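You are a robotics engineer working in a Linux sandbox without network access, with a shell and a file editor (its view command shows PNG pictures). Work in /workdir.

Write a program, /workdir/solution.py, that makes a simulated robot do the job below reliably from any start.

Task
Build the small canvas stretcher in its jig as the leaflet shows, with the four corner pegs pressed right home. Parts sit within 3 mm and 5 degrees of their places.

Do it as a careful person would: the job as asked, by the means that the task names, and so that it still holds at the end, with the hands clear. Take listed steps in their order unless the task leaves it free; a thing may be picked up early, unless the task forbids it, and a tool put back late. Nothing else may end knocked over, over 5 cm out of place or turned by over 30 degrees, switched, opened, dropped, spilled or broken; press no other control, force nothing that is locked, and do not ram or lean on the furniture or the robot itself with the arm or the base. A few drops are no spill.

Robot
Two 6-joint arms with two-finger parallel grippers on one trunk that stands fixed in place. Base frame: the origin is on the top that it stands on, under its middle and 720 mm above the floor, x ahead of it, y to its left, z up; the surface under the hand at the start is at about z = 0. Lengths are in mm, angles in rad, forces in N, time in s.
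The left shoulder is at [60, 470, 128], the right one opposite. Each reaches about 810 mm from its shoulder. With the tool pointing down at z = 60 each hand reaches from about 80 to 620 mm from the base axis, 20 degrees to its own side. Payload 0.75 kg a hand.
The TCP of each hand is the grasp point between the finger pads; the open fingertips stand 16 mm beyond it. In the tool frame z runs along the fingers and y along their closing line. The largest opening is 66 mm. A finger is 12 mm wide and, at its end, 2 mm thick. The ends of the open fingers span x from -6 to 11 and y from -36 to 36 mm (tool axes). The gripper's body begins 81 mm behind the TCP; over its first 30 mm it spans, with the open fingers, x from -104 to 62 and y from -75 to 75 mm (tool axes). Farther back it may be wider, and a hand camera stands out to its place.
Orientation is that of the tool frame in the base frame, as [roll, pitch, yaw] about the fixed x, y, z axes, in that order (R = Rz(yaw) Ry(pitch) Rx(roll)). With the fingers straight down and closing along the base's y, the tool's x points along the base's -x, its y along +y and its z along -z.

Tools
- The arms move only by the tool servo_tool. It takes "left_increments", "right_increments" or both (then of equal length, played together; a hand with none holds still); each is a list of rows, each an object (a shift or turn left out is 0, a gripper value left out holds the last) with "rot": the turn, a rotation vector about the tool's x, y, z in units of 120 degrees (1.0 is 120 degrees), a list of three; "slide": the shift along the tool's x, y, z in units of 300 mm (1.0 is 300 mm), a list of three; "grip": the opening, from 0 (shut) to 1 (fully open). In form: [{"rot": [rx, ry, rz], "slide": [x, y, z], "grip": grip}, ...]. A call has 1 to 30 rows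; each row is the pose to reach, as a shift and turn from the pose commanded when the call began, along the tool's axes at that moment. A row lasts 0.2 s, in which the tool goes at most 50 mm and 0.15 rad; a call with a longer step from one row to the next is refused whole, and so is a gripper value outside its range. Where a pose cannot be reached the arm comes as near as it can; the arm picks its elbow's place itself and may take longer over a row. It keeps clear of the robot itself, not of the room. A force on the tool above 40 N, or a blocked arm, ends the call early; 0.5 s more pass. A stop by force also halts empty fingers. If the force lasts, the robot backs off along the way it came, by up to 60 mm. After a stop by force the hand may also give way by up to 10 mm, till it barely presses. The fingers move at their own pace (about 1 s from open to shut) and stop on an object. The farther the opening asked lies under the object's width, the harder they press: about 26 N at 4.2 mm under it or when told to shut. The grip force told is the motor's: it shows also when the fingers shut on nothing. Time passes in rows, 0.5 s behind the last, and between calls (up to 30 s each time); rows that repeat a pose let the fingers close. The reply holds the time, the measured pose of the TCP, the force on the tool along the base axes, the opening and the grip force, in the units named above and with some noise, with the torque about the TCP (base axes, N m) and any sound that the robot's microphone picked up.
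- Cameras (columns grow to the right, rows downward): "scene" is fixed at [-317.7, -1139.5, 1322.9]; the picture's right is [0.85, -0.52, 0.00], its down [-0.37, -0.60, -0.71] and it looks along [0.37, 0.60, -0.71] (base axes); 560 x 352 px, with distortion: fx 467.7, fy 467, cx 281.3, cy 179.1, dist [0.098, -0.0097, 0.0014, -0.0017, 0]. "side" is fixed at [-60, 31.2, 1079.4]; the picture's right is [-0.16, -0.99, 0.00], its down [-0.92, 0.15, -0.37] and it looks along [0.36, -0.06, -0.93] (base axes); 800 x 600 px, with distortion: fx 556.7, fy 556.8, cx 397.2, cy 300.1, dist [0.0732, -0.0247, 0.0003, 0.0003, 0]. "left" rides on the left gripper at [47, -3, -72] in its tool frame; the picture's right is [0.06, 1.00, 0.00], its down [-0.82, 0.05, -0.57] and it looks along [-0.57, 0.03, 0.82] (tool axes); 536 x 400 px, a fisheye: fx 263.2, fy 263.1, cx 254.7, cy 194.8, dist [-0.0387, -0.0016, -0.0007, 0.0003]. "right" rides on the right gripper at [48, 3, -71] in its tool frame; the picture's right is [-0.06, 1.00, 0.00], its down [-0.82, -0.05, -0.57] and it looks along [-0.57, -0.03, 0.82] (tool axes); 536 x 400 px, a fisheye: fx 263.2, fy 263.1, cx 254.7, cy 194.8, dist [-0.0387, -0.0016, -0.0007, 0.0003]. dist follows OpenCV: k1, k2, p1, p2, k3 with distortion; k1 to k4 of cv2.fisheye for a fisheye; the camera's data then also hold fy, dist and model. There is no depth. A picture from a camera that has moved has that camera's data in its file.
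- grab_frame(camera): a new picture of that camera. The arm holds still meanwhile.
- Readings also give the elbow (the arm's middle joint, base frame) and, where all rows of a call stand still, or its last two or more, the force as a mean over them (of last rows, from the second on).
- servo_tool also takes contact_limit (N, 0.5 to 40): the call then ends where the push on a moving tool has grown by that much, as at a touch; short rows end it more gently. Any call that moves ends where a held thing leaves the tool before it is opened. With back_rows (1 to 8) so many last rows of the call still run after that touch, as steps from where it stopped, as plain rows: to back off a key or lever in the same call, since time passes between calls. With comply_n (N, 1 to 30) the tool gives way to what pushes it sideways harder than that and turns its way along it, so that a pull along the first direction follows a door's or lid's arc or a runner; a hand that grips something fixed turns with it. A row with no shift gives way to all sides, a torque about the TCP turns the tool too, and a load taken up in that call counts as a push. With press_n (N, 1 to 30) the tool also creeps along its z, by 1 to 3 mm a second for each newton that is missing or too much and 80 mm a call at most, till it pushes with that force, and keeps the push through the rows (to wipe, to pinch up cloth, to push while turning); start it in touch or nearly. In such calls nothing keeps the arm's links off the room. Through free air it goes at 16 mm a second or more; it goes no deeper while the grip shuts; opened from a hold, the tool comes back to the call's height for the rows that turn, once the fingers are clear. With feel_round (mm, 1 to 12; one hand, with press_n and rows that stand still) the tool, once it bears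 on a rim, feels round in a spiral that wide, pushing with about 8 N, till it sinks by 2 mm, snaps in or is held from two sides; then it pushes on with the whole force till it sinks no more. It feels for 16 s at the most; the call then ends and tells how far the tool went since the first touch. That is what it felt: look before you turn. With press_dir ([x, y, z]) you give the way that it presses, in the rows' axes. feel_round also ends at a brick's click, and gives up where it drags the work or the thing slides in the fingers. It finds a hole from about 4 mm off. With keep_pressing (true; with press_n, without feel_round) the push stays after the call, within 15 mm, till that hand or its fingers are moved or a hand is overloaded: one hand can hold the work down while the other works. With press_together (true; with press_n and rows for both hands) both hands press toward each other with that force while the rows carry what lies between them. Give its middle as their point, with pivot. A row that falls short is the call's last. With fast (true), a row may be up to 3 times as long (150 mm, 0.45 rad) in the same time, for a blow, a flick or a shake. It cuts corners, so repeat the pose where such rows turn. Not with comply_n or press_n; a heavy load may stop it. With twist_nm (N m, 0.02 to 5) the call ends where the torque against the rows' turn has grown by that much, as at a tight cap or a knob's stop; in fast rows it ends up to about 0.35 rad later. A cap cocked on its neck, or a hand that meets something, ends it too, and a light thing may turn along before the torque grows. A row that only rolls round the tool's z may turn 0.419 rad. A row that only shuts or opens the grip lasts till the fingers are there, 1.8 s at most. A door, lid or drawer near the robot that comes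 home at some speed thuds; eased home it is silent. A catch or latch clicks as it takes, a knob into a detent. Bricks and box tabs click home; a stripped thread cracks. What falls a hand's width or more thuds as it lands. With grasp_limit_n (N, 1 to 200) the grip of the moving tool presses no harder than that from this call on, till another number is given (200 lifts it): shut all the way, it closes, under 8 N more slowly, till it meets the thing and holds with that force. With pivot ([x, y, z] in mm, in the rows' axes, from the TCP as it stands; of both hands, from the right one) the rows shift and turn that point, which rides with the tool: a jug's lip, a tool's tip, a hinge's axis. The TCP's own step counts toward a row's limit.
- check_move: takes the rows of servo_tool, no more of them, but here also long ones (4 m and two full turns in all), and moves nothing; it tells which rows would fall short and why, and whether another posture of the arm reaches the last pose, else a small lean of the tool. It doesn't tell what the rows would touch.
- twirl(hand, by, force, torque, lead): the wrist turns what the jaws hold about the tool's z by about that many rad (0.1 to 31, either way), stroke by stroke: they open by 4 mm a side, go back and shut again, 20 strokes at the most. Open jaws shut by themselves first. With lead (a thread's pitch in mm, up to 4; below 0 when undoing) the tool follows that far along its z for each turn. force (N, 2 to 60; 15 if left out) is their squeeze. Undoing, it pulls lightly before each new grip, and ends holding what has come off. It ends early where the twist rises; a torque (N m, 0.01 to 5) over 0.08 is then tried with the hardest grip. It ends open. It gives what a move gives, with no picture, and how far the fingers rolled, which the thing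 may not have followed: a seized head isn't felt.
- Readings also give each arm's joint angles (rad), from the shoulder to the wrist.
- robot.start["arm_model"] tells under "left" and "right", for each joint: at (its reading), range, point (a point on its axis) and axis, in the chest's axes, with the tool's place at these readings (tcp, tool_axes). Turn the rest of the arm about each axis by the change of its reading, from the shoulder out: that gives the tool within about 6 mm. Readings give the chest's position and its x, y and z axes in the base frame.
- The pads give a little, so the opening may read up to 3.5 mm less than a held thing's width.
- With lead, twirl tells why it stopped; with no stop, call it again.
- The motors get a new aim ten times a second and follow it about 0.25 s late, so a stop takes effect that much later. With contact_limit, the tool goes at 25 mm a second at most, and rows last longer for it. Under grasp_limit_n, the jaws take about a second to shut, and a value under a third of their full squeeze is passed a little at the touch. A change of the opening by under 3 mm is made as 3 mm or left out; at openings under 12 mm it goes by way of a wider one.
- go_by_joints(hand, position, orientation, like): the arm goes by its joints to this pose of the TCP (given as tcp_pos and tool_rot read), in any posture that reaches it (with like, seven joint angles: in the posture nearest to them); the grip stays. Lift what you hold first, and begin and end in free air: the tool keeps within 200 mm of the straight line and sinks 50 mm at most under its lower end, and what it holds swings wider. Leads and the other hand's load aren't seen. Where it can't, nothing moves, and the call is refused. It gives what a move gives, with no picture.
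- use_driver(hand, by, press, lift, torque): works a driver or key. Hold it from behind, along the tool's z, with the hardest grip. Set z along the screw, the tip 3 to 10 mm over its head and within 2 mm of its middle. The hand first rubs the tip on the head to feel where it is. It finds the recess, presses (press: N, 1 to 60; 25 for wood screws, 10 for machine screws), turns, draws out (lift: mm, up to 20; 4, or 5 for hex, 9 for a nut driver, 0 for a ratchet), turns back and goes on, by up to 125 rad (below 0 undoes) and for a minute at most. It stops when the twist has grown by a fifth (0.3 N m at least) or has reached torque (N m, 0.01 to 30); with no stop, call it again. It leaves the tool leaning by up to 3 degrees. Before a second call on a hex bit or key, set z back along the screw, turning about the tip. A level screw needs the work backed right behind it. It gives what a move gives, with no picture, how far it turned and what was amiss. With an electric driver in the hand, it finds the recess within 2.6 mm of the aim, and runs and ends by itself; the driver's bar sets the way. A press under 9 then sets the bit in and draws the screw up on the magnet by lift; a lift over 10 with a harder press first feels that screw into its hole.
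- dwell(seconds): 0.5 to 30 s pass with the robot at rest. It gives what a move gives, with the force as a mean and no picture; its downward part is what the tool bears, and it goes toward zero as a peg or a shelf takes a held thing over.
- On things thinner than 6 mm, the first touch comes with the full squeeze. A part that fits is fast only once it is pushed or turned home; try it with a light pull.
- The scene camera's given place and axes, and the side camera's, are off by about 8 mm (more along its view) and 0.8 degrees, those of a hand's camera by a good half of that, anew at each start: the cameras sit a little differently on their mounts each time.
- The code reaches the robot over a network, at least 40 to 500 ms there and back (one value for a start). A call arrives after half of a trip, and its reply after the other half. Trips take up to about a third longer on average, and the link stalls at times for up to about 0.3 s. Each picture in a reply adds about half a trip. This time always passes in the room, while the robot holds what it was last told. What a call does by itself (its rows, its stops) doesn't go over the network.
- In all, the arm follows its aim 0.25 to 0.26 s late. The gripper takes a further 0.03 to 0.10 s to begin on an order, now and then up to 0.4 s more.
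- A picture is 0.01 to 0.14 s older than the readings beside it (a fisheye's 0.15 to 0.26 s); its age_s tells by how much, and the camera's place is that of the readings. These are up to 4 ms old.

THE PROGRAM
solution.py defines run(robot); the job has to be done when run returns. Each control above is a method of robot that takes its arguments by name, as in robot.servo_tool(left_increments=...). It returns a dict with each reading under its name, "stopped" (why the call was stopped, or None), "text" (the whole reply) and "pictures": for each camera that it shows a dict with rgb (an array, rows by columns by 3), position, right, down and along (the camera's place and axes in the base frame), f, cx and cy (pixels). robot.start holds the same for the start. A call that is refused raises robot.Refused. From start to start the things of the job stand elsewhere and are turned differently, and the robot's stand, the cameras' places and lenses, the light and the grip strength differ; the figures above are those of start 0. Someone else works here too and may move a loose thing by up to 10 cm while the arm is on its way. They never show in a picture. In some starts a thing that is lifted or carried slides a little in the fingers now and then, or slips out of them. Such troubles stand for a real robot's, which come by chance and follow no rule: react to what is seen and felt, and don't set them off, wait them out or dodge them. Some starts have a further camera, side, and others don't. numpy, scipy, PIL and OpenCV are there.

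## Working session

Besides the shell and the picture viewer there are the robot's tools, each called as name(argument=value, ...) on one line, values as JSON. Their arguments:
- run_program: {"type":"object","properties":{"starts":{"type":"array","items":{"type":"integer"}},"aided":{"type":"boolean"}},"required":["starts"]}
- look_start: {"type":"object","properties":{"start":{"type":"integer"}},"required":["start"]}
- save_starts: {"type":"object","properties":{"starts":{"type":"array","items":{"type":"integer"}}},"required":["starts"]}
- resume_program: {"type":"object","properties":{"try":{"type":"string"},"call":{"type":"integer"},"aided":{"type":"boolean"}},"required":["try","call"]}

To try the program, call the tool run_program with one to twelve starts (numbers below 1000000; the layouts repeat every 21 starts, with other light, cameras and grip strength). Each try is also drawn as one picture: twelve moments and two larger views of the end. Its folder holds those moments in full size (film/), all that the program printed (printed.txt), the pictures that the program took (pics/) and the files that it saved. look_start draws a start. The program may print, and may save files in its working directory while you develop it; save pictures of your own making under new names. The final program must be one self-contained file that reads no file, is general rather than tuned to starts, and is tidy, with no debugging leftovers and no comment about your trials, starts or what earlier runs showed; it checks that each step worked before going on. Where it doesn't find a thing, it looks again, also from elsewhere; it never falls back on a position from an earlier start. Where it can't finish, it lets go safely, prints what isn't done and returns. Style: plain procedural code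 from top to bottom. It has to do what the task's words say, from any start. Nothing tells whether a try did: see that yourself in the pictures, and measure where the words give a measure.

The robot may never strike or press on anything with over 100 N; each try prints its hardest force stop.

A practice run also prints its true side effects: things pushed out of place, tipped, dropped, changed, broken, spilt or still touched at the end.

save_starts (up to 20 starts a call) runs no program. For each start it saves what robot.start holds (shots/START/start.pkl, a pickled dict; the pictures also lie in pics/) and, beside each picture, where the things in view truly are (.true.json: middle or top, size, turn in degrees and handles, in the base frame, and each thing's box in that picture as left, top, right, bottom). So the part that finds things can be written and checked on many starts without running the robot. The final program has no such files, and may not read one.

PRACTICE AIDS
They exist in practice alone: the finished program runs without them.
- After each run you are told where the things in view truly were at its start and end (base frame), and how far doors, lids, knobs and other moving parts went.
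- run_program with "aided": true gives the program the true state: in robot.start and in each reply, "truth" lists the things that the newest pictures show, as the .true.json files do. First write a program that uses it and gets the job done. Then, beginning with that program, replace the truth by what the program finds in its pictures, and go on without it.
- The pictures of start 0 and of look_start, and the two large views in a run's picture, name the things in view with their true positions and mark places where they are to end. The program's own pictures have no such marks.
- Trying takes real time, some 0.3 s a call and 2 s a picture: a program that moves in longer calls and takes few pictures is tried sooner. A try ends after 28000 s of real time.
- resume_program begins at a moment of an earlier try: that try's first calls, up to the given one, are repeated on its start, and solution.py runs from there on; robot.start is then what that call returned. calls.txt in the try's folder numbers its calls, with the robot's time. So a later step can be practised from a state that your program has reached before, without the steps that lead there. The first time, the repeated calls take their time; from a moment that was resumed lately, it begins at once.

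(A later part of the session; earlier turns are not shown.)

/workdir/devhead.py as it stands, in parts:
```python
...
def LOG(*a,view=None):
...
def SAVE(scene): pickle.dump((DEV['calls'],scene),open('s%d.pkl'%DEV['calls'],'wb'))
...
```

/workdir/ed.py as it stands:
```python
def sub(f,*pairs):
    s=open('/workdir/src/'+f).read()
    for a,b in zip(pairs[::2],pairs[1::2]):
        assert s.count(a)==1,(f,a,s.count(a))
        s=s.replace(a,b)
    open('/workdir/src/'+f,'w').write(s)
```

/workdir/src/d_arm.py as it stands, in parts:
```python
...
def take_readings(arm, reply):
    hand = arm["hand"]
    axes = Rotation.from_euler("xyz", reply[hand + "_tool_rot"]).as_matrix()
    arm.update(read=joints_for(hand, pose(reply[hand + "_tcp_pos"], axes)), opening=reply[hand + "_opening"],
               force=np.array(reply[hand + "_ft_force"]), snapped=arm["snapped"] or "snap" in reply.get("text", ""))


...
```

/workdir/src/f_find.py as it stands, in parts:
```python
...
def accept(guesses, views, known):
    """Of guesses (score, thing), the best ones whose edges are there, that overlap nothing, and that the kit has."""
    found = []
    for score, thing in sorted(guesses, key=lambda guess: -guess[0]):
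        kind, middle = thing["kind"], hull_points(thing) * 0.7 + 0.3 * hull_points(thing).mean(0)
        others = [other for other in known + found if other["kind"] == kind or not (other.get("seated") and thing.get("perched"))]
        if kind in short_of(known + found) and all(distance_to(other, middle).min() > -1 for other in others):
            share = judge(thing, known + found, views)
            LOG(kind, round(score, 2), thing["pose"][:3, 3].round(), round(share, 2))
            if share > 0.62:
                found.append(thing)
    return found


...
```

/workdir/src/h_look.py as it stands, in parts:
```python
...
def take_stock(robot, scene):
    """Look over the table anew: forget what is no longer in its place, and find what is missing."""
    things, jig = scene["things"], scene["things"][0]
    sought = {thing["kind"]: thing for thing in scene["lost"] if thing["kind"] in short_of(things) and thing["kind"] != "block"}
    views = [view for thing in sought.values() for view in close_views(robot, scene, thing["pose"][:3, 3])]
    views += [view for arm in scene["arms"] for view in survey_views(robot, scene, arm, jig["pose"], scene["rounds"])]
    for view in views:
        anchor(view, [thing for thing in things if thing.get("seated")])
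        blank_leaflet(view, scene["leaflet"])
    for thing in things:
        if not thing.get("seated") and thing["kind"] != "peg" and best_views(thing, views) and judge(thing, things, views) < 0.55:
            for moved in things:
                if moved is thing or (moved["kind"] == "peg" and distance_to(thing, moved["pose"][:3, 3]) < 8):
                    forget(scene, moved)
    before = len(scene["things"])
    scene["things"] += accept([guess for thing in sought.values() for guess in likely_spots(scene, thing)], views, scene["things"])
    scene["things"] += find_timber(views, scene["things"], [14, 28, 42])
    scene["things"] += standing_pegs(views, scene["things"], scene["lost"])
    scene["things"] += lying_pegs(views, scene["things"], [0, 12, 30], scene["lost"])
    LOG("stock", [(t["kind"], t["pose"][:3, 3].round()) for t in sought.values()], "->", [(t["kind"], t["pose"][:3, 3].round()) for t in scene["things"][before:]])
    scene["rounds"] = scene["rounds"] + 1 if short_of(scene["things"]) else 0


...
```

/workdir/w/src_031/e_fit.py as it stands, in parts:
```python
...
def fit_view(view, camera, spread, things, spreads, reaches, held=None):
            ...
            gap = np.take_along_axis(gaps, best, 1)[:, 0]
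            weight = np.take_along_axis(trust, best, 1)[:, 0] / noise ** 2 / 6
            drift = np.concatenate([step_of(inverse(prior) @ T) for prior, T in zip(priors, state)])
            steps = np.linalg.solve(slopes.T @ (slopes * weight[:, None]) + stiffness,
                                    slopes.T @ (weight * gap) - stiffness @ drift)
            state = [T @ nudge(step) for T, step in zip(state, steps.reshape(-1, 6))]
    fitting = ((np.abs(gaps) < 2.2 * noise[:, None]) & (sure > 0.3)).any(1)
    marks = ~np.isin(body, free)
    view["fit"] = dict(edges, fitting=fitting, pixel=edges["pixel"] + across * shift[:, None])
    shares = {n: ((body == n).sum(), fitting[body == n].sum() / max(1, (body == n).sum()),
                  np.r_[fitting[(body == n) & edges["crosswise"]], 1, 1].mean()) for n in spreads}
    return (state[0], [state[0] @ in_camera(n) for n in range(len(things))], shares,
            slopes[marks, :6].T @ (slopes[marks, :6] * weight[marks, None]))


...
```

```bash
cd /workdir; cat src/j_seat.py src/k_job.py devhead.py; cat rs.sh lg.sh
```

```text
# ---------------------------------------------------------------- seating a part

# How high over its seat a part first meets what guides it, and how far from its middle.
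ENTRY = dict(long=17.5, short=17.5, cross=18, peg=18, brace=16)
SPAN = dict(long=100, short=80, cross=80, peg=0, brace=42)
BEARERS = dict(peg=("short",), brace=("long", "short"))
# Where a part that does not sink is tried next: millimetres along the camera's heading, which a picture tells least well.
SEEK = (0, 1.5, -1.5, 3, -3)
# A wiggle of all joints but the shoulder, row by row, in dead bands.
WIGGLE = DEAD_BAND * np.sin(np.arange(22)[:, None] * (1.1, 0, 1.1, 1.1, 1.1, 1.7) + np.pi / 2 * np.array((0, 0, 1, 0, 1, 0)))


def as_seen(scene, kind, place):
    """A peg's or a brace's place, moved along with the bars under it as the last picture showed them."""
    spot = place[:3, 3]
    shifts = [carry(bar["seen"] @ inverse(bar["pose"]), spot) - spot for bar in scene["things"]
              if bar["kind"] in BEARERS.get(kind, ()) and bar.get("seated") and distance_to(bar, spot) < 20]
    return pose(np.mean(shifts, 0)) @ place if shifts else place


def line_up(robot, scene, arm, place):
    """Hold the load just over its seat, so that a dip of the shoulder takes it in; gives the seat as it was seen."""
    kind = arm["load"]["kind"]
    for step in range(10):
        goal = as_seen(scene, kind, place)
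        entering = raised(goal, ENTRY[kind]) @ inverse(arm["grip"])
        mouth = pose((*goal[:2, 3], 46 if kind == "brace" else 30))
        miss = step_of(inverse(mouth) @ tool_now(arm) @ inverse(entering) @ mouth)
        slopes = joint_slopes(arm["hand"], joints_now(arm), inverse(entering) @ mouth)
        after_dip = np.eye(6) - np.outer(slopes[:, 1] / slopes[2, 1], np.eye(6)[2])
        left = after_dip @ miss
        aside = np.linalg.norm(left[[0, 1, 5]] * (1, 1, SPAN[kind]))
        LOG("line up", step, left * D6, "height", miss[2], "goal", goal[:3, 3] - place[:3, 3])
        if aside > 3.5 or np.linalg.norm(left[3:5]) > 1.3 * DEG or not 1 < miss[2] < 30:
            q = joints_for(arm["hand"], entering) - np.eye(6)[1] * (9 if 1 < miss[2] < 30 else 18) / radius_of(arm)
            go_straight(robot, arm, tool_pose(arm["hand"], q), 0.3)
            settle(robot, arm, tool_pose(arm["hand"], q))
        elif miss[2] > 13:
            dip(robot, arm, miss[2] - 7)
        elif aside > (0.65 if kind in ("peg", "brace") else 0.9) + 0.07 * step and step < 8:
            trim = np.linalg.solve((after_dip @ slopes)[[0, 1, 5], 3:], -0.8 * left[[0, 1, 5]])
            shake(robot, arm, arm["aim"] + np.r_[0, 0, 0, trim], DEAD_BAND * (0, 0, 0, 1, 1, 1))
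        else:
            return goal
        look_at_load(robot, scene, arm)
    raise Setback(f"the {NAME[kind]} could not be lined up")


def work_in(robot, arm, goal):
    """Dip the load into its guides, then wiggle it down to its seat; where it stays up, ease off and try beside that."""
    kind = arm["load"]["kind"]
    dip(robot, arm, load_miss(arm, goal)[2] - ENTRY[kind] + 5 + 6 * (kind == "peg"))
    LOG("poke", load_miss(arm, goal) * D6, arm["force"])
    heading, shift, before, stalls = unit(tool_now(arm)[:3, 0] * (1, 1, 0)), np.zeros(3), np.inf, 0
    while (miss := load_miss(arm, goal))[2] > 1.2:
        stalled, before = miss[2] > before - 1.5, min(before, miss[2])
        if stalled and stalls == len(SEEK):
            break
        if stalled:
            shift, stalls = SEEK[stalls] * heading + 0.5 * (shift - miss[:3]) * (1, 1, 0), stalls + 1
        q = joints_for(arm["hand"], pose(shift) @ raised(goal, max(miss[2] - 5, 0)) @ inverse(arm["grip"]))
        pushing = aim_for(arm, q) + lead_for(arm, q, 2.5) + 0.6 * DEAD_BAND * np.eye(6)[1]
        easing = pushing - stalled * np.eye(6)[1] * (2 * DEAD_BAND[1] + 5 / radius_of(arm))
        play(robot, arm, [*(np.linspace(easing, pushing, len(WIGGLE)) + (1.25 + 0.3 * stalled) * WIGGLE), pushing, pushing])
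        LOG("wiggle", stalls, load_miss(arm, goal) * D6, arm["force"])


def put_in(robot, scene, arm, place):
    """Put the load into its place in the jig and let go of it."""
    thing = arm["load"]
    kind = thing["kind"]
    for _ in range(3):
        leaving = carry_over(robot, scene, arm, place, ENTRY[kind])
        goal = line_up(robot, scene, arm, place)
        work_in(robot, arm, raised(goal, 6 * (kind == "peg")))
        if kind == "peg" and load_miss(arm, goal)[2] < 10:
            thing["pose"] = raised(place, max(load_miss(arm, goal)[2], 5))
        else:
            look_at_load(robot, scene, arm)
        LOG("in?", step_of(inverse(place) @ thing["pose"]) * D6)
        if lies_in(thing, place):
            let_go(robot, scene, arm, leaving)
            return
        go_straight(robot, arm, raised(tool_now(arm), 45), 0.2)
    raise Setback(f"the {NAME[kind]} does not go in")


def look_at_seat(robot, scene, arm, thing, place):
    """Whether a part that is no longer held is seen in its place."""
    spread = np.diag([0.8, 0.8, 1.2, 0.06, 0.06, 0.01] if thing["kind"] == "peg" else [2, 2, 2, 0.02, 0.02, 0.02]) ** 2
    sure = observe(scene, arm, take_view(robot, arm), thing, spread, (10, 7, 5, 3, 2))
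    LOG("seated?", step_of(inverse(place) @ thing["pose"]) * D6)
    return sure >= SURE and lies_in(thing, place)


def press_home(robot, arm, peg, place):
    """Press a peg down with the shut fingertips, rocking it if it is cocked in its hole, and note how far it went."""
    top, T = carry(peg["pose"], (0, 0, 18 * np.sign(peg["pose"][2, 2]))), tool_now(arm)
    T[:3, 3] += np.r_[top[:2], place[2, 3] + 18] - carry(T, (2.5 - np.clip(20 * T[2, 0], -4, 4), 0, 16))
    proud = top[2] - place[2, 3] - 18
    go_straight(robot, arm, raised(T, proud + 9), 0.3, 0)
    settle(robot, arm, raised(T, proud + 9), 1.5)
    dip(robot, arm, tool_now(arm)[2, 3] - T[2, 3] - proud + 3)
    LOG("touch", tool_now(arm)[:3, 3] - T[:3, 3], arm["force"])
    q = joints_for(arm["hand"], T)
    pushing, rocking, resting = (aim_for(arm, q) + lead_for(arm, q, force) for force in (26, 15, 4))
    play(robot, arm, [*np.linspace(arm["aim"], pushing, 14), pushing, pushing, pushing])
    if tool_now(arm)[2, 3] > T[2, 3] + 2.5:
        LOG("rock", tool_now(arm)[:3, 3] - T[:3, 3], arm["force"])
        play(robot, arm, [*np.linspace(pushing, resting, 5), *(np.linspace(resting, rocking, len(WIGGLE)) + 2 * WIGGLE)])
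        LOG("rocked", tool_now(arm)[:3, 3] - T[:3, 3], arm["force"])
        play(robot, arm, [*(np.linspace(rocking, pushing, len(WIGGLE)) + np.linspace(2, 0, len(WIGGLE))[:, None] * WIGGLE), pushing, pushing])
    peg["pose"] = raised(place, max(tool_now(arm)[2, 3] - T[2, 3], 0))
    LOG("press", tool_now(arm)[:3, 3] - T[:3, 3], arm["force"])
    play(robot, arm, np.linspace(arm["aim"], resting, 5))
    go_straight(robot, arm, raised(T, proud + 10), 0.2)
    go_straight(robot, arm, raised(T, 32), 0.3)
    set_fingers(robot, arm, FULL_OPENING)


def make_sure(robot, scene, arm, thing, place):
    """See that a part has stayed in its place. Press a peg home, and once more unless it was heard to snap in."""
    seated = look_at_seat(robot, scene, arm, thing, place)
    for _ in range(2 * (thing["kind"] == "peg")):
        press_home(robot, arm, thing, place)
        seated = look_at_seat(robot, scene, arm, thing, place) and thing["pose"][2, 3] < place[2, 3] + 2
        if seated and arm["snapped"]:
            break
    if not seated:
        forget(scene, thing)
        raise Setback(f"the {NAME[thing['kind']]} did not stay in its seat")
    thing.update(pose=place, seen=place, seated=True, perched=False)


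# ---------------------------------------------------------------- the job

ORDER = ("long", "short", "cross", "peg", "brace")
PATIENCE = 30


def vetted_move(robot, scene, kind):
    """The best next move whose poses pass the robot's own check."""
    for _ in range(40):
        move = next_move(scene, kind)
        arm = move["arm"]
        make_room(robot, scene, arm)
        poses = [move["put"]] if arm["load"] else [move["pick"], move["put"]]
        barred = [(T, 20) for T in poses if not robot_reaches(robot, arm, T)]
        if not barred:
            return move
        arm["failed"] += barred
    raise Setback(f"no {NAME[kind]} is within reach")


def make_move(robot, scene, kind):
    """Take a part and seat it, or put it at a stopover. A pose at which that goes wrong stays in disfavour."""
    move = vetted_move(robot, scene, kind)
    arm, thing = move["arm"], move["thing"]
    LOG("MOVE", thing["kind"], arm["hand"], thing["pose"][:3, 3], move["goal"][:3, 3], move["seating"], LEAN(move["pick"]), LEAN(move["put"]), move["cost"])
    arm["snapped"] = False
    if not arm["load"]:
        arm["failed"].append((move["pick"], 1.5))
        hover = raised(move["pick"], HOVER)
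        travel(robot, scene, arm, hover, widest(scene, hover, move["opening"]))
        settle(robot, arm, hover)
        if not (move["seating"] and lies_in(thing, move["goal"])):
            pick(robot, scene, move)
        arm["failed"].pop()
    arm["failed"].append((move["put"], 1.5))
    if move["seating"]:
        if arm["load"]:
            put_in(robot, scene, arm, move["goal"])
        make_sure(robot, scene, arm, thing, move["goal"])
    else:
        set_down(robot, scene, arm, move["goal"])
    arm["failed"].pop()
    SAVE(scene)


def back_off(robot, scene, arm, keep):
    """After a setback, get a hand up into free air. It keeps its load if it may and if that has given little trouble."""
    with contextlib.suppress(Setback):
        if not (arm["load"] and is_holding(arm)):
            set_fingers(robot, arm, arm["opening"] + 8)
        height = tool_now(arm)[2, 3]
        if height < 130:
            go_straight(robot, arm, above(scene, arm, tool_now(arm), 70, np.clip(80 - height, 0, HOVER)), 0.2)
    renew_aim(robot, arm)
    if arm["load"]:
        arm["load"]["pose"] = tool_now(arm) @ arm["grip"]
        arm["mishaps"] += 1
        if not is_holding(arm):
            forget(scene, arm["load"])
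            arm["load"] = None
        elif arm["mishaps"] > 3 or not keep:
            lay_aside(robot, scene, arm)


def build(robot, scene):
    """Go on with the job from wherever it stands."""
    if not scene["things"]:
        set_up(robot, scene)
    elif not any(arm["load"] for arm in scene["arms"]):
        take_stock(robot, scene)
    while short_of(scene["things"]) and scene["rounds"] < 2 and not any(arm["load"] for arm in scene["arms"]):
        take_stock(robot, scene)
    SAVE(scene)
    for kind in ORDER:
        while open_places(scene, kind):
            make_move(robot, scene, kind)


def run(robot):
    arms = [make_arm(robot, hand) for hand in HANDS]
    trunk = np.concatenate([column((0, 0), 52, 0, 55), column((-20, 0), 50, 55, 500)])
    scene = dict(arms=arms, things=[], lost=[], rounds=0, room=trunk)
    for attempt in range(PATIENCE):
        try:
            for arm in arms:
                back_off(robot, scene, arm, True)
            build(robot, scene)
            break
        except (Setback, robot.Refused) as trouble:
            print(f"Setback: {trouble}")
            LOG("SETBACK", trouble)
            SAVE(scene)
    for arm in arms:
        try:
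            back_off(robot, scene, arm, False)
            park(robot, scene, arm)
        except (Setback, robot.Refused) as trouble:
            print(f"The {arm['hand']} hand could not be parked: {trouble}")
    undone = [f"{count} x {NAME[kind]}" for kind in ORDER
              if (count := COUNT[kind] - sum(thing["kind"] == kind and "seated" in thing for thing in scene["things"]))]
    print("Not done: " + ", ".join(undone) if undone else "The stretcher is built.")
    LOG("END", undone)
import pickle,time,sys,base64,traceback
np.set_printoptions(linewidth=250,suppress=True,precision=2)
D6=np.array([1,1,1,57.3,57.3,57.3]); DEV=dict(n=0,t=0,calls=0,f=None)
def LOG(*a,view=None):
    if DEV['f'] is None: DEV['f']=open('log.txt','w')
    tag=''
    if view is not None:
        DEV['n']+=1; tag=' #%d'%DEV['n']; s=2
        m=cv2.resize(view['rgb'][...,::-1].astype(np.uint8),None,fx=s,fy=s,interpolation=cv2.INTER_CUBIC); E=view.get('fit')
        for p,ok in zip(E['pixel'],E['fitting']) if E else (): cv2.circle(m,tuple(np.round((p+0.5)*s-0.5).astype(int).tolist()),1,(0,255,0) if ok else (0,0,255),-1)
        cv2.imwrite('v%03d.jpg'%DEV['n'],m,[cv2.IMWRITE_JPEG_QUALITY,88])
    DEV['f'].write('%d %.0f '%(DEV['calls'],DEV['t'])+' '.join(('%.2f'%x if isinstance(x,float) else str(x)) for x in a).replace('array','').replace('np.float64','')+tag+'\n'); DEV['f'].flush()
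class Spy:
    def __init__(s,r): s.r=r; s.start=r.start; s.Refused=r.Refused
    def __getattr__(s,n):
        def f(**k):
            DEV['calls']+=1; r=getattr(s.r,n)(**k); DEV['t']=r.get('time_s',DEV['t']); DEV['last']=r
            if r.get('stopped'): LOG('STOPPED',n,r['stopped'])
            for line in r.get('text','').split('\n'):
                if 'sound' in line or 'heard' in line or 'microphone' in line: LOG('SOUND',line[:150])
            return r
        return f
def SAVE(scene): pickle.dump((DEV['calls'],scene),open('s%d.pkl'%DEV['calls'],'wb'))
LEAN=lambda T:int(np.degrees(np.arccos(-T[2,2]*.99999)))
_run=run
def run(robot):
    try: _run(Spy(robot))
    except Exception: LOG('CRASH',traceback.format_exc())
#!/bin/bash
# rs.sh pkl after_setback kinds tries
python3 embed.py runs/$1.pkl > w/ck.py; echo "AFTER_SETBACK=$2; KINDS='${3:-peg}'.split(); TRIES=${4:-4}" >> w/ck.py; ./mk.sh w/ck.py w/r.py
#!/bin/bash
# lg.sh run from to : compact log (V=1 keeps observe details)
sed 's/  */ /g; s/\[ /[/g; s/ \]/]/g; s/\b0\.\([0-9]\)/.\1/g; s/1\.00/1/g' runs/$1/log.txt | grep -v ' SAG ' | awk -v a=${2:-0} -v b=${3:-99999} '($1+0>=a && $1+0<=b) || $1!~/^[0-9]/' | if [ -z "$V" ]; then sed -E 's/(observe [a-z]+ [^ ]+) .* (thing .*)/\1 \2/; s/ goal \[.*//; /SAVED/d; /^ *[~^]+$/d'; else cat; fi | cut -c1-${W:-200}
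```

```bash
cd /workdir; cat > /tmp/e.py <<'EOF'
from ed import sub
sub('d_arm.py', '''opening=reply[hand + "_opening"],
               force=np.array(reply[hand + "_ft_force"]), snapped=''', '''opening=reply[hand + "_opening"],
               snapped=''')
sub('e_fit.py', '''pixel=edges["pixel"] + across * shift[:, None])\n''', '''pixel=edges["pixel"] + across * shift[:, None])  # DEV\n''')
sub('h_look.py', '''    before = len(scene["things"])\n''', '''    before = len(scene["things"])  # DEV\n''')
sub('f_find.py', '''    for score, thing in sorted(guesses, key=lambda guess: -guess[0]):''', '''    for _, thing in sorted(guesses, key=lambda guess: -guess[0]):''', '''LOG(kind, round(score, 2), ''', '''LOG(kind, round(_, 2), ''')
EOF
PYTHONPATH=. python3 /tmp/e.py; sed -i 's/arm\["force"\]/FORCE(arm)/g' src/*.py; cat >> devhead.py <<'EOF'
FORCE=lambda arm:np.array(DEV['last'].get(arm['hand']+'_ft_force',[0,0,0]))
EOF
cat > fin.sh <<'EOF'
#!/bin/bash
# tidy build
cat src/*.py | grep -v -E '^\s*(LOG|SAVE)\(|# DEV$' > ${1:-solution.py}; python3 -m pyflakes ${1:-solution.py} 2>/dev/null; python3 -c "import ast;ast.parse(open('${1:-solution.py}').read())"; wc ${1:-solution.py}
EOF
chmod +x fin.sh; ./fin.sh w/final.py; grep -n "LOG\|SAVE\|DEV\|LEAN\|FORCE\|D6" w/final.py; ./mk.sh; grep -n "def last\|DEV\['last'\]" solution.py | head; python3 -c "import pyflakes" 
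```

```text
  1969  13671 103456 w/final.py
2019:            DEV['calls']+=1; r=getattr(s.r,n)(**k); DEV['t']=r.get('time_s',DEV['t']); DEV['last']=r
2031:FORCE=lambda arm:np.array(DEV['last'].get(arm['hand']+'_ft_force',[0,0,0]))Traceback (most recent call last):
  File "<string>", line 1, in <module>
    import pyflakes
ModuleNotFoundError: No module named 'pyflakes'
```

run_program(starts=[46,47,48,49,50,51,52,53,54,55,56,57])

```text
start 46: the program ran to its end; ended at 1437 s after 700 calls; force stops 0; side effects: none; picture: runs/035_start46/film.png
truly, at the start (base frame, mm): long stretcher bar middle [371.0, 215.0, 17.0], turned 1.0 degrees; short stretcher bar middle [383.0, 348.0, 17.0], turned 5.0 degrees; long stretcher bar middle [352.0, 281.0, 17.0], turned -2.0 degrees; short stretcher bar middle [328.0, -212.0, 17.0], turned 0.0 degrees; cross bar middle [367.0, 443.0, 9.0], turned 169.0 degrees; small mitred brace middle [123.0, -247.0, 6.0], turned -132.0 degrees; small mitred brace middle [211.0, -351.0, 6.0], turned 91.0 degrees; small mitred brace middle [287.0, -337.0, 6.0], turned -68.0 degrees; small mitred brace middle [368.0, -334.0, 6.0], turned 90.0 degrees; corner peg middle [397.0, -180.0, 5.0], turned -116.0 degrees; corner peg middle [427.0, -314.0, 24.0], turned -6.0 degrees; corner peg middle [423.0, -354.0, 24.0], turned -6.0 degrees; corner peg middle [354.0, -456.0, 5.0], turned -139.0 degrees; green paint pot middle [323.0, 541.0, 28.0], turned -90.0 degrees; oil bottle middle [403.0, 613.0, 37.0], turned -90.0 degrees; red paint pot middle [323.0, 613.0, 28.0], turned -90.0 degrees
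truly, at the end (base frame, mm): long stretcher bar middle [433.0, 0.0, 29.0], turned -90.0 degrees; short stretcher bar middle [328.0, 135.0, 29.0], turned 180.0 degrees; long stretcher bar middle [223.0, 0.0, 29.0], turned -90.0 degrees; short stretcher bar middle [328.0, -135.0, 29.0], turned 180.0 degrees; cross bar middle [328.0, 0.0, 21.0], turned 0.0 degrees; small mitred brace middle [403.0, -105.0, 36.0], turned -135.0 degrees; small mitred brace middle [403.0, 105.0, 36.0], turned -45.0 degrees; small mitred brace middle [253.0, 106.0, 36.0], turned 45.0 degrees; small mitred brace middle [253.0, -104.0, 36.0], turned 135.0 degrees; corner peg middle [433.0, 135.0, 30.0], turned -74.0 degrees; corner peg middle [223.0, -135.0, 30.0], turned 26.0 degrees; corner peg middle [433.0, -135.0, 30.0], turned 5.0 degrees; corner peg middle [223.0, 135.0, 30.0], turned -124.0 degrees; green paint pot middle [323.0, 541.0, 28.0], turned -90.0 degrees; orange paint pot middle [243.0, 541.0, 28.0], turned -90.0 degrees; red paint pot middle [323.0, 613.0, 28.0], turned -90.0 degrees
The stretcher is built.

start 47: the program ran to its end; ended at 1391 s after 773 calls; force stops 0; side effects: none; picture: runs/035_start47/film.png
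truly, at the start (base frame, mm): long stretcher bar middle [312.0, 212.0, 17.0], turned 0.0 degrees; short stretcher bar middle [363.0, 333.0, 17.0], turned -6.0 degrees; long stretcher bar middle [288.0, 271.0, 17.0], turned 1.0 degrees; short stretcher bar middle [327.0, -222.0, 17.0], turned 0.0 degrees; cross bar middle [248.0, 404.0, 9.0], turned -177.0 degrees; small mitred brace middle [120.0, -336.0, 6.0], turned -177.0 degrees; small mitred brace middle [236.0, -431.0, 6.0], turned -97.0 degrees; small mitred brace middle [339.0, -337.0, 6.0], turned -102.0 degrees; small mitred brace middle [90.0, -230.0, 6.0], turned -110.0 degrees; corner peg middle [502.0, -307.0, 5.0], turned 127.0 degrees; corner peg middle [559.0, -267.0, 5.0], turned -164.0 degrees; corner peg middle [410.0, -397.0, 24.0], turned 4.0 degrees; corner peg middle [506.0, -473.0, 5.0], turned 66.0 degrees; green paint pot middle [323.0, 541.0, 28.0], turned -90.0 degrees; oil bottle middle [403.0, 613.0, 37.0], turned -90.0 degrees; red paint pot middle [323.0, 613.0, 28.0], turned -90.0 degrees
truly, at the end (base frame, mm): long stretcher bar middle [433.0, 0.0, 29.0], turned -90.0 degrees; short stretcher bar middle [328.0, 135.0, 29.0], turned 180.0 degrees; long stretcher bar middle [223.0, 0.0, 29.0], turned -90.0 degrees; short stretcher bar middle [328.0, -135.0, 29.0], turned 180.0 degrees; cross bar middle [328.0, 0.0, 21.0], turned 0.0 degrees; small mitred brace middle [403.0, 105.0, 36.0], turned -45.0 degrees; small mitred brace middle [253.0, 106.0, 36.0], turned 45.0 degrees; small mitred brace middle [253.0, -104.0, 36.0], turned 135.0 degrees; small mitred brace middle [404.0, -105.0, 36.0], turned -135.0 degrees; corner peg middle [223.0, 135.0, 30.0], turned -51.0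 degrees; corner peg middle [223.0, -135.0, 30.0], turned 90.0 degrees; corner peg middle [433.0, -135.0, 30.0], turned 32.0 degrees; corner peg middle [433.0, 135.0, 30.0], turned -6.0 degrees; green paint pot middle [323.0, 541.0, 28.0], turned -90.0 degrees; orange paint pot middle [243.0, 541.0, 28.0], turned -90.0 degrees; red paint pot middle [323.0, 613.0, 28.0], turned -90.0 degrees
Setback: a short bar is not where it was
The stretcher is built.

start 48: the program ran to its end; ended at 1500 s after 738 calls; force stops 0; side effects: none; picture: runs/035_start48/film.png
truly, at the start (base frame, mm): long stretcher bar middle [334.0, 209.0, 17.0], turned -1.0 degrees; short stretcher bar middle [390.0, 347.0, 17.0], turned -1.0 degrees; long stretcher bar middle [242.0, 261.0, 17.0], turned 2.0 degrees; short stretcher bar middle [330.0, -223.0, 17.0], turned 0.0 degrees; cross bar middle [412.0, 434.0, 9.0], turned -161.0 degrees; small mitred brace middle [103.0, -266.0, 6.0], turned -29.0 degrees; small mitred brace middle [284.0, -339.0, 6.0], turned 113.0 degrees; small mitred brace middle [503.0, -465.0, 6.0], turned 162.0 degrees; small mitred brace middle [371.0, -349.0, 6.0], turned 88.0 degrees; corner peg middle [520.0, -309.0, 5.0], turned -167.0 degrees; corner peg middle [425.0, -314.0, 24.0], turned 5.0 degrees; corner peg middle [429.0, -354.0, 24.0], turned 5.0 degrees; corner peg middle [583.0, -271.0, 5.0], turned -157.0 degrees; green paint pot middle [323.0, 541.0, 28.0], turned -90.0 degrees; oil bottle middle [403.0, 613.0, 37.0], turned -90.0 degrees; red paint pot middle [323.0, 613.0, 28.0], turned -90.0 degrees
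truly, at the end (base frame, mm): long stretcher bar middle [223.0, 0.0, 29.0], turned -90.0 degrees; short stretcher bar middle [328.0, 135.0, 29.0], turned 180.0 degrees; long stretcher bar middle [433.0, 0.0, 29.0], turned 90.0 degrees; short stretcher bar middle [328.0, -135.0, 29.0], turned 180.0 degrees; cross bar middle [328.0, 0.0, 21.0], turned 0.0 degrees; small mitred brace middle [253.0, 105.0, 36.0], turned 45.0 degrees; small mitred brace middle [404.0, 104.0, 36.0], turned -45.0 degrees; small mitred brace middle [403.0, -105.0, 36.0], turned -135.0 degrees; small mitred brace middle [254.0, -105.0, 36.0], turned 135.0 degrees; corner peg middle [433.0, 135.0, 30.0], turned -108.0 degrees; corner peg middle [433.0, -135.0, 30.0], turned 31.0 degrees; corner peg middle [223.0, -135.0, 30.0], turned 50.0 degrees; corner peg middle [223.0, 135.0, 30.0], turned -6.0 degrees; green paint pot middle [323.0, 541.0, 28.0], turned -90.0 degrees; orange paint pot middle [243.0, 541.0, 28.0], turned -90.0 degrees; red paint pot middle [323.0, 613.0, 28.0], turned -90.0 degrees
The stretcher is built.

start 49: the program ran to its end; ended at 1708 s after 817 calls; force stops 0; side effects: none; picture: runs/035_start49/film.png
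truly, at the start (base frame, mm): long stretcher bar middle [285.0, 218.0, 17.0], turned 1.0 degrees; short stretcher bar middle [303.0, 473.0, 17.0], turned 3.0 degrees; long stretcher bar middle [305.0, 278.0, 17.0], turned 2.0 degrees; short stretcher bar middle [348.0, -208.0, 17.0], turned 4.0 degrees; cross bar middle [432.0, 357.0, 9.0], turned -168.0 degrees; small mitred brace middle [66.0, -160.0, 6.0], turned -115.0 degrees; small mitred brace middle [253.0, -376.0, 6.0], turned 97.0 degrees; small mitred brace middle [315.0, -363.0, 6.0], turned -90.0 degrees; small mitred brace middle [364.0, -334.0, 6.0], turned 94.0 degrees; corner peg middle [471.0, -280.0, 5.0], turned -11.0 degrees; corner peg middle [587.0, -271.0, 5.0], turned 86.0 degrees; corner peg middle [404.0, -342.0, 5.0], turned 170.0 degrees; corner peg middle [531.0, -420.0, 5.0], turned 141.0 degrees; green paint pot middle [323.0, 541.0, 28.0], turned -90.0 degrees; oil bottle middle [403.0, 613.0, 37.0], turned -90.0 degrees; red paint pot middle [323.0, 613.0, 28.0], turned -90.0 degrees
truly, at the end (base frame, mm): long stretcher bar middle [433.0, 0.0, 29.0], turned -90.0 degrees; short stretcher bar middle [328.0, 135.0, 29.0], turned 180.0 degrees; long stretcher bar middle [223.0, 0.0, 29.0], turned -90.0 degrees; short stretcher bar middle [328.0, -135.0, 29.0], turned 180.0 degrees; cross bar middle [328.0, 0.0, 21.0], turned 0.0 degrees; small mitred brace middle [403.0, -105.0, 36.0], turned -135.0 degrees; small mitred brace middle [403.0, 104.0, 36.0], turned -45.0 degrees; small mitred brace middle [253.0, 106.0, 36.0], turned 45.0 degrees; small mitred brace middle [253.0, -105.0, 36.0], turned 135.0 degrees; corner peg middle [433.0, -135.0, 30.0], turned 78.0 degrees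; corner peg middle [223.0, 135.0, 30.0], turned -94.0 degrees; corner peg middle [223.0, -135.0, 30.0], turned -35.0 degrees; corner peg middle [433.0, 135.0, 30.0], turned -98.0 degrees; green paint pot middle [323.0, 541.0, 28.0], turned -90.0 degrees; orange paint pot middle [243.0, 541.0, 28.0], turned -90.0 degrees; red paint pot middle [323.0, 613.0, 28.0], turned -90.0 degrees
Setback: a corner peg is not where it was
The stretcher is built.

start 50: the program ran to its end; ended at 1825 s after 981 calls; force stops 0; side effects: none; picture: runs/035_start50/film.png
truly, at the start (base frame, mm): long stretcher bar middle [114.0, -59.0, 17.0], turned 105.0 degrees; short stretcher bar middle [497.0, 353.0, 17.0], turned -175.0 degrees; long stretcher bar middle [315.0, 264.0, 17.0], turned -4.0 degrees; short stretcher bar middle [350.0, -215.0, 17.0], turned 0.0 degrees; cross bar middle [262.0, 440.0, 9.0], turned 2.0 degrees; small mitred brace middle [449.0, -482.0, 6.0], turned -30.0 degrees; small mitred brace middle [248.0, -330.0, 6.0], turned 82.0 degrees; small mitred brace middle [331.0, -377.0, 6.0], turned -81.0 degrees; small mitred brace middle [57.0, -304.0, 6.0], turned 59.0 degrees; corner peg middle [446.0, -179.0, 5.0], turned -90.0 degrees; corner peg middle [480.0, -282.0, 5.0], turned 3.0 degrees; corner peg middle [573.0, -309.0, 5.0], turned -54.0 degrees; corner peg middle [606.0, -360.0, 5.0], turned -115.0 degrees; green paint pot middle [323.0, 541.0, 28.0], turned -90.0 degrees; oil bottle middle [403.0, 613.0, 37.0], turned -90.0 degrees; red paint pot middle [323.0, 613.0, 28.0], turned -90.0 degrees
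truly, at the end (base frame, mm): long stretcher bar middle [433.0, 0.0, 29.0], turned 90.0 degrees; short stretcher bar middle [328.0, 135.0, 29.0], turned 0.0 degrees; long stretcher bar middle [223.0, 0.0, 29.0], turned -90.0 degrees; short stretcher bar middle [328.0, -135.0, 29.0], turned 180.0 degrees; cross bar middle [328.0, 0.0, 21.0], turned 180.0 degrees; small mitred brace middle [254.0, -105.0, 36.0], turned 135.0 degrees; small mitred brace middle [253.0, 105.0, 36.0], turned 45.0 degrees; small mitred brace middle [403.0, -105.0, 36.0], turned -135.0 degrees; small mitred brace middle [403.0, 105.0, 36.0], turned -45.0 degrees; corner peg middle [223.0, 135.0, 30.0], turned -138.0 degrees; corner peg middle [433.0, 135.0, 30.0], turned -75.0 degrees; corner peg middle [223.0, -135.0, 30.0], turned 164.0 degrees; corner peg middle [433.0, -135.0, 30.0], turned 96.0 degrees; green paint pot middle [323.0, 541.0, 28.0], turned -90.0 degrees; orange paint pot middle [243.0, 541.0, 28.0], turned -90.0 degrees; red paint pot middle [323.0, 613.0, 28.0], turned -90.0 degrees
Setback: stopped in row 11 (right hand): the held thing left the tool; the commanded pose is now the measured one
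Setback: the long bar did not stay in its seat
Setback: the brace is not seen in the fingers
The stretcher is built.

start 51: the program ran to its end; ended at 1398 s after 773 calls; force stops 0; side effects: none; picture: runs/035_start51/film.png
truly, at the start (base frame, mm): long stretcher bar middle [270.0, 222.0, 17.0], turned -1.0 degrees; short stretcher bar middle [278.0, 334.0, 17.0], turned 0.0 degrees; long stretcher bar middle [268.0, 280.0, 17.0], turned -3.0 degrees; short stretcher bar middle [310.0, -200.0, 17.0], turned -180.0 degrees; cross bar middle [250.0, 394.0, 9.0], turned 179.0 degrees; small mitred brace middle [45.0, -168.0, 6.0], turned -71.0 degrees; small mitred brace middle [195.0, -343.0, 6.0], turned 80.0 degrees; small mitred brace middle [13.0, -312.0, 6.0], turned -34.0 degrees; small mitred brace middle [467.0, -466.0, 6.0], turned 7.0 degrees; corner peg middle [531.0, -287.0, 5.0], turned -126.0 degrees; corner peg middle [351.0, -251.0, 5.0], turned -100.0 degrees; corner peg middle [296.0, -333.0, 24.0], turned 16.0 degrees; corner peg middle [401.0, -377.0, 5.0], turned -51.0 degrees; green paint pot middle [273.0, 541.0, 28.0], turned -90.0 degrees; oil bottle middle [353.0, 613.0, 37.0], turned -90.0 degrees; red paint pot middle [273.0, 613.0, 28.0], turned -90.0 degrees
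truly, at the end (base frame, mm): long stretcher bar middle [383.0, 0.0, 29.0], turned -90.0 degrees; short stretcher bar middle [278.0, 135.0, 29.0], turned 180.0 degrees; long stretcher bar middle [173.0, 0.0, 29.0], turned -90.0 degrees; short stretcher bar middle [278.0, -135.0, 29.0], turned 0.0 degrees; cross bar middle [278.0, 0.0, 21.0], turned 0.0 degrees; small mitred brace middle [353.0, -105.0, 36.0], turned -135.0 degrees; small mitred brace middle [354.0, 104.0, 36.0], turned -45.0 degrees; small mitred brace middle [203.0, 106.0, 36.0], turned 45.0 degrees; small mitred brace middle [203.0, -104.0, 36.0], turned 135.0 degrees; corner peg middle [383.0, 135.0, 30.0], turned -74.0 degrees; corner peg middle [173.0, 135.0, 30.0], turned -47.0 degrees; corner peg middle [173.0, -135.0, 30.0], turned 66.0 degrees; corner peg middle [383.0, -135.0, 30.0], turned -42.0 degrees; green paint pot middle [273.0, 541.0, 28.0], turned -90.0 degrees; oil bottle middle [353.0, 613.0, 37.0], turned -90.0 degrees; orange paint pot middle [193.0, 541.0, 28.0], turned -90.0 degrees
Setback: a long bar is not where it was
The stretcher is built.

start 52: the program ran to its end; ended at 1505 s after 755 calls; force stops 0; side effects: none; picture: runs/035_start52/film.png
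truly, at the start (base frame, mm): long stretcher bar middle [337.0, 214.0, 17.0], turned 3.0 degrees; short stretcher bar middle [253.0, 367.0, 17.0], turned 12.0 degrees; long stretcher bar middle [236.0, 269.0, 17.0], turned -1.0 degrees; short stretcher bar middle [337.0, -210.0, 17.0], turned 2.0 degrees; cross bar middle [448.0, 462.0, 9.0], turned -175.0 degrees; small mitred brace middle [33.0, -252.0, 6.0], turned -147.0 degrees; small mitred brace middle [188.0, -340.0, 6.0], turned 97.0 degrees; small mitred brace middle [301.0, -344.0, 6.0], turned -86.0 degrees; small mitred brace middle [359.0, -332.0, 6.0], turned 88.0 degrees; corner peg middle [441.0, -283.0, 24.0], turned -2.0 degrees; corner peg middle [504.0, -330.0, 5.0], turned -20.0 degrees; corner peg middle [304.0, -489.0, 5.0], turned -20.0 degrees; corner peg middle [496.0, -419.0, 5.0], turned 131.0 degrees; green paint pot middle [323.0, 541.0, 28.0], turned -90.0 degrees; oil bottle middle [403.0, 613.0, 37.0], turned -90.0 degrees; red paint pot middle [323.0, 613.0, 28.0], turned -90.0 degrees
truly, at the end (base frame, mm): long stretcher bar middle [433.0, 0.0, 29.0], turned -90.0 degrees; short stretcher bar middle [328.0, 135.0, 29.0], turned 180.0 degrees; long stretcher bar middle [223.0, 0.0, 29.0], turned -90.0 degrees; short stretcher bar middle [328.0, -135.0, 29.0], turned 180.0 degrees; cross bar middle [328.0, 0.0, 21.0], turned 0.0 degrees; small mitred brace middle [403.0, -104.0, 36.0], turned -135.0 degrees; small mitred brace middle [404.0, 105.0, 36.0], turned -45.0 degrees; small mitred brace middle [253.0, 106.0, 36.0], turned 45.0 degrees; small mitred brace middle [253.0, -104.0, 36.0], turned 135.0 degrees; corner peg middle [223.0, -135.0, 30.0], turned 50.0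 degrees; corner peg middle [433.0, 135.0, 30.0], turned -28.0 degrees; corner peg middle [223.0, 135.0, 30.0], turned -142.0 degrees; corner peg middle [433.0, -135.0, 30.0], turned -56.0 degrees; green paint pot middle [323.0, 541.0, 28.0], turned -90.0 degrees; orange paint pot middle [243.0, 541.0, 28.0], turned -90.0 degrees; red paint pot middle [323.0, 613.0, 28.0], turned -90.0 degrees
The stretcher is built.

start 53: the program ran to its end; ended at 1627 s after 837 calls; force stops 0; side effects: none; picture: runs/035_start53/film.png
truly, at the start (base frame, mm): long stretcher bar middle [320.0, 216.0, 17.0], turned -5.0 degrees; short stretcher bar middle [328.0, 334.0, 17.0], turned 0.0 degrees; long stretcher bar middle [316.0, 284.0, 17.0], turned 2.0 degrees; short stretcher bar middle [323.0, -213.0, 17.0], turned 2.0 degrees; cross bar middle [408.0, 412.0, 9.0], turned -166.0 degrees; small mitred brace middle [62.0, -270.0, 6.0], turned 144.0 degrees; small mitred brace middle [231.0, -350.0, 6.0], turned 111.0 degrees; small mitred brace middle [510.0, -342.0, 6.0], turned -118.0 degrees; small mitred brace middle [321.0, -397.0, 6.0], turned 102.0 degrees; corner peg middle [324.0, -268.0, 5.0], turned -73.0 degrees; corner peg middle [403.0, -314.0, 24.0], turned 4.0 degrees; corner peg middle [381.0, -443.0, 5.0], turned -52.0 degrees; corner peg middle [453.0, -453.0, 5.0], turned 73.0 degrees; green paint pot middle [323.0, 541.0, 28.0], turned -90.0 degrees; oil bottle middle [403.0, 613.0, 37.0], turned -90.0 degrees; red paint pot middle [323.0, 613.0, 28.0], turned -90.0 degrees
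truly, at the end (base frame, mm): long stretcher bar middle [223.0, 0.0, 29.0], turned -90.0 degrees; short stretcher bar middle [328.0, 135.0, 29.0], turned 180.0 degrees; long stretcher bar middle [433.0, 0.0, 29.0], turned -90.0 degrees; short stretcher bar middle [328.0, -135.0, 29.0], turned 180.0 degrees; cross bar middle [328.0, 0.0, 21.0], turned 0.0 degrees; small mitred brace middle [403.0, 104.0, 36.0], turned -45.0 degrees; small mitred brace middle [253.0, 105.0, 36.0], turned 45.0 degrees; small mitred brace middle [403.0, -105.0, 36.0], turned -135.0 degrees; small mitred brace middle [253.0, -104.0, 36.0], turned 135.0 degrees; corner peg middle [433.0, 135.0, 30.0], turned -9.0 degrees; corner peg middle [433.0, -135.0, 30.0], turned 33.0 degrees; corner peg middle [223.0, 135.0, 30.0], turned -28.0 degrees; corner peg middle [223.0, -135.0, 30.0], turned -33.0 degrees; green paint pot middle [323.0, 541.0, 28.0], turned -90.0 degrees; orange paint pot middle [243.0, 541.0, 28.0], turned -90.0 degrees; red paint pot middle [323.0, 613.0, 28.0], turned -90.0 degrees
Setback: stopped in row 5 (left hand): the held thing left the tool; the commanded pose is now the measured one
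Setback: a short bar is not where it was
The stretcher is built.

start 54: the program ran to its end; ended at 1647 s after 812 calls; force stops 0; side effects: none; picture: runs/035_start54/film.png
truly, at the start (base frame, mm): long stretcher bar middle [288.0, 173.0, 17.0], turned 0.0 degrees; short stretcher bar middle [322.0, 288.0, 17.0], turned 4.0 degrees; long stretcher bar middle [338.0, 226.0, 17.0], turned 0.0 degrees; short stretcher bar middle [310.0, -266.0, 17.0], turned 0.0 degrees; cross bar middle [232.0, 366.0, 9.0], turned 11.0 degrees; small mitred brace middle [12.0, -331.0, 6.0], turned -23.0 degrees; small mitred brace middle [291.0, -382.0, 6.0], turned 91.0 degrees; small mitred brace middle [305.0, -530.0, 6.0], turned -174.0 degrees; small mitred brace middle [356.0, -408.0, 6.0], turned 100.0 degrees; corner peg middle [483.0, -266.0, 5.0], turned 138.0 degrees; corner peg middle [546.0, -333.0, 5.0], turned -123.0 degrees; corner peg middle [596.0, -366.0, 5.0], turned -127.0 degrees; corner peg middle [534.0, -416.0, 5.0], turned 49.0 degrees; green paint pot middle [323.0, 491.0, 28.0], turned -90.0 degrees; oil bottle middle [403.0, 563.0, 37.0], turned -90.0 degrees; red paint pot middle [323.0, 563.0, 28.0], turned -90.0 degrees
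truly, at the end (base frame, mm): long stretcher bar middle [433.0, -50.0, 29.0], turned 90.0 degrees; short stretcher bar middle [328.0, 85.0, 29.0], turned 180.0 degrees; long stretcher bar middle [223.0, -50.0, 29.0], turned -90.0 degrees; short stretcher bar middle [328.0, -185.0, 29.0], turned -180.0 degrees; cross bar middle [328.0, -50.0, 21.0], turned 180.0 degrees; small mitred brace middle [403.0, 54.0, 36.0], turned -45.0 degrees; small mitred brace middle [253.0, -155.0, 36.0], turned 135.0 degrees; small mitred brace middle [253.0, 56.0, 36.0], turned 45.0 degrees; small mitred brace middle [403.0, -155.0, 36.0], turned -135.0 degrees; corner peg middle [433.0, 85.0, 30.0], turned -5.0 degrees; corner peg middle [223.0, -185.0, 30.0], turned 8.0 degrees; corner peg middle [223.0, 85.0, 30.0], turned -116.0 degrees; corner peg middle [433.0, -185.0, 30.0], turned -32.0 degrees; green paint pot middle [323.0, 491.0, 28.0], turned -90.0 degrees; orange paint pot middle [243.0, 491.0, 28.0], turned -90.0 degrees; red paint pot middle [323.0, 563.0, 28.0], turned -90.0 degrees
Setback: a long bar is not where it was
The stretcher is built.

start 55: the program ran to its end; ended at 1401 s after 754 calls; force stops 0; side effects: none; picture: runs/035_start55/film.png
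truly, at the start (base frame, mm): long stretcher bar middle [96.0, 2.0, 17.0], turned -83.0 degrees; short stretcher bar middle [189.0, 322.0, 17.0], turned 5.0 degrees; long stretcher bar middle [325.0, 218.0, 17.0], turned -1.0 degrees; short stretcher bar middle [333.0, -224.0, 17.0], turned 0.0 degrees; cross bar middle [352.0, 462.0, 9.0], turned 168.0 degrees; small mitred brace middle [119.0, -276.0, 6.0], turned 91.0 degrees; small mitred brace middle [349.0, -471.0, 6.0], turned -29.0 degrees; small mitred brace middle [284.0, -332.0, 6.0], turned -93.0 degrees; small mitred brace middle [373.0, -332.0, 6.0], turned 95.0 degrees; corner peg middle [490.0, -243.0, 5.0], turned -141.0 degrees; corner peg middle [558.0, -271.0, 5.0], turned -81.0 degrees; corner peg middle [530.0, -329.0, 5.0], turned 103.0 degrees; corner peg middle [514.0, -439.0, 5.0], turned 119.0 degrees; green paint pot middle [323.0, 541.0, 28.0], turned -90.0 degrees; oil bottle middle [403.0, 613.0, 37.0], turned -90.0 degrees; red paint pot middle [323.0, 613.0, 28.0], turned -90.0 degrees
truly, at the end (base frame, mm): long stretcher bar middle [433.0, 0.0, 29.0], turned -90.0 degrees; short stretcher bar middle [328.0, 135.0, 29.0], turned 180.0 degrees; long stretcher bar middle [223.0, 0.0, 29.0], turned -90.0 degrees; short stretcher bar middle [328.0, -135.0, 29.0], turned 180.0 degrees; cross bar middle [328.0, 0.0, 21.0], turned 0.0 degrees; small mitred brace middle [253.0, -104.0, 36.0], turned 135.0 degrees; small mitred brace middle [253.0, 105.0, 36.0], turned 45.0 degrees; small mitred brace middle [403.0, -105.0, 36.0], turned -135.0 degrees; small mitred brace middle [403.0, 104.0, 36.0], turned -45.0 degrees; corner peg middle [433.0, -135.0, 30.0], turned 149.0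 degrees; corner peg middle [433.0, 135.0, 30.0], turned -28.0 degrees; corner peg middle [223.0, -135.0, 30.0], turned 179.0 degrees; corner peg middle [223.0, 135.0, 30.0], turned -32.0 degrees; green paint pot middle [323.0, 541.0, 28.0], turned -90.0 degrees; orange paint pot middle [243.0, 541.0, 28.0], turned -90.0 degrees; red paint pot middle [323.0, 613.0, 28.0], turned -90.0 degrees
The stretcher is built.

start 56: the program ran to its end; ended at 1612 s after 754 calls; force stops 0; side effects: none; picture: runs/035_start56/film.png
truly, at the start (base frame, mm): long stretcher bar middle [148.0, 58.0, 17.0], turned 80.0 degrees; short stretcher bar middle [393.0, 324.0, 17.0], turned -4.0 degrees; long stretcher bar middle [310.0, 252.0, 17.0], turned 2.0 degrees; short stretcher bar middle [336.0, -215.0, 17.0], turned 4.0 degrees; cross bar middle [366.0, 470.0, 9.0], turned -171.0 degrees; small mitred brace middle [109.0, -212.0, 6.0], turned -27.0 degrees; small mitred brace middle [207.0, -379.0, 6.0], turned 158.0 degrees; small mitred brace middle [328.0, -356.0, 6.0], turned -89.0 degrees; small mitred brace middle [371.0, -346.0, 6.0], turned 90.0 degrees; corner peg middle [521.0, -334.0, 5.0], turned 97.0 degrees; corner peg middle [493.0, -388.0, 5.0], turned -87.0 degrees; corner peg middle [424.0, -426.0, 5.0], turned -153.0 degrees; corner peg middle [587.0, -397.0, 5.0], turned 27.0 degrees; green paint pot middle [323.0, 541.0, 28.0], turned -90.0 degrees; oil bottle middle [403.0, 613.0, 37.0], turned -90.0 degrees; red paint pot middle [323.0, 613.0, 28.0], turned -90.0 degrees
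truly, at the end (base frame, mm): long stretcher bar middle [433.0, 0.0, 29.0], turned 90.0 degrees; short stretcher bar middle [328.0, 135.0, 29.0], turned 180.0 degrees; long stretcher bar middle [223.0, 0.0, 29.0], turned -90.0 degrees; short stretcher bar middle [328.0, -135.0, 29.0], turned 180.0 degrees; cross bar middle [328.0, 0.0, 21.0], turned 0.0 degrees; small mitred brace middle [253.0, -104.0, 36.0], turned 135.0 degrees; small mitred brace middle [404.0, 105.0, 36.0], turned -45.0 degrees; small mitred brace middle [404.0, -105.0, 36.0], turned -135.0 degrees; small mitred brace middle [253.0, 105.0, 36.0], turned 45.0 degrees; corner peg middle [433.0, -135.0, 30.0], turned -88.0 degrees; corner peg middle [223.0, -135.0, 30.0], turned 165.0 degrees; corner peg middle [433.0, 135.0, 30.0], turned -71.0 degrees; corner peg middle [223.0, 135.0, 30.0], turned -29.0 degrees; green paint pot middle [323.0, 541.0, 28.0], turned -90.0 degrees; orange paint pot middle [243.0, 541.0, 28.0], turned -90.0 degrees; red paint pot middle [323.0, 613.0, 28.0], turned -90.0 degrees
The stretcher is built.

start 57: the program ran to its end; ended at 1650 s after 778 calls; force stops 0; side effects: none; picture: runs/035_start57/film.png
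truly, at the start (base frame, mm): long stretcher bar middle [299.0, 213.0, 17.0], turned 2.0 degrees; short stretcher bar middle [399.0, 337.0, 17.0], turned 8.0 degrees; long stretcher bar middle [328.0, 273.0, 17.0], turned 0.0 degrees; short stretcher bar middle [86.0, -5.0, 17.0], turned -84.0 degrees; cross bar middle [370.0, 428.0, 9.0], turned 171.0 degrees; small mitred brace middle [117.0, -278.0, 6.0], turned -51.0 degrees; small mitred brace middle [222.0, -350.0, 6.0], turned 76.0 degrees; small mitred brace middle [300.0, -278.0, 6.0], turned -99.0 degrees; small mitred brace middle [370.0, -302.0, 6.0], turned 88.0 degrees; corner peg middle [621.0, -250.0, 5.0], turned -156.0 degrees; corner peg middle [511.0, -260.0, 5.0], turned 5.0 degrees; corner peg middle [457.0, -325.0, 5.0], turned -34.0 degrees; corner peg middle [243.0, -464.0, 5.0], turned 132.0 degrees; leaflet middle [596.0, 0.0, 133.0], turned -90.0 degrees; peg block middle [428.0, -278.0, 9.0], turned -94.0 degrees
truly, at the end (base frame, mm): long stretcher bar middle [433.0, 0.0, 29.0], turned 90.0 degrees; short stretcher bar middle [328.0, 135.0, 29.0], turned 180.0 degrees; long stretcher bar middle [223.0, 0.0, 29.0], turned -90.0 degrees; short stretcher bar middle [328.0, -135.0, 29.0], turned 180.0 degrees; cross bar middle [328.0, 0.0, 21.0], turned 0.0 degrees; small mitred brace middle [253.0, 106.0, 36.0], turned 45.0 degrees; small mitred brace middle [403.0, 105.0, 36.0], turned -45.0 degrees; small mitred brace middle [403.0, -105.0, 36.0], turned -135.0 degrees; small mitred brace middle [254.0, -104.0, 36.0], turned 135.0 degrees; corner peg middle [223.0, -135.0, 30.0], turned 52.0 degrees; corner peg middle [433.0, 135.0, 30.0], turned -95.0 degrees; corner peg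 middle [433.0, -135.0, 30.0], turned 161.0 degrees; green paint pot middle [323.0, 541.0, 28.0], turned -90.0 degrees; orange paint pot middle [243.0, 541.0, 28.0], turned -90.0 degrees; red paint pot middle [323.0, 613.0, 28.0], turned -90.0 degrees; blue paint pot middle [243.0, 613.0, 28.0], turned -90.0 degrees
The stretcher is built.
```

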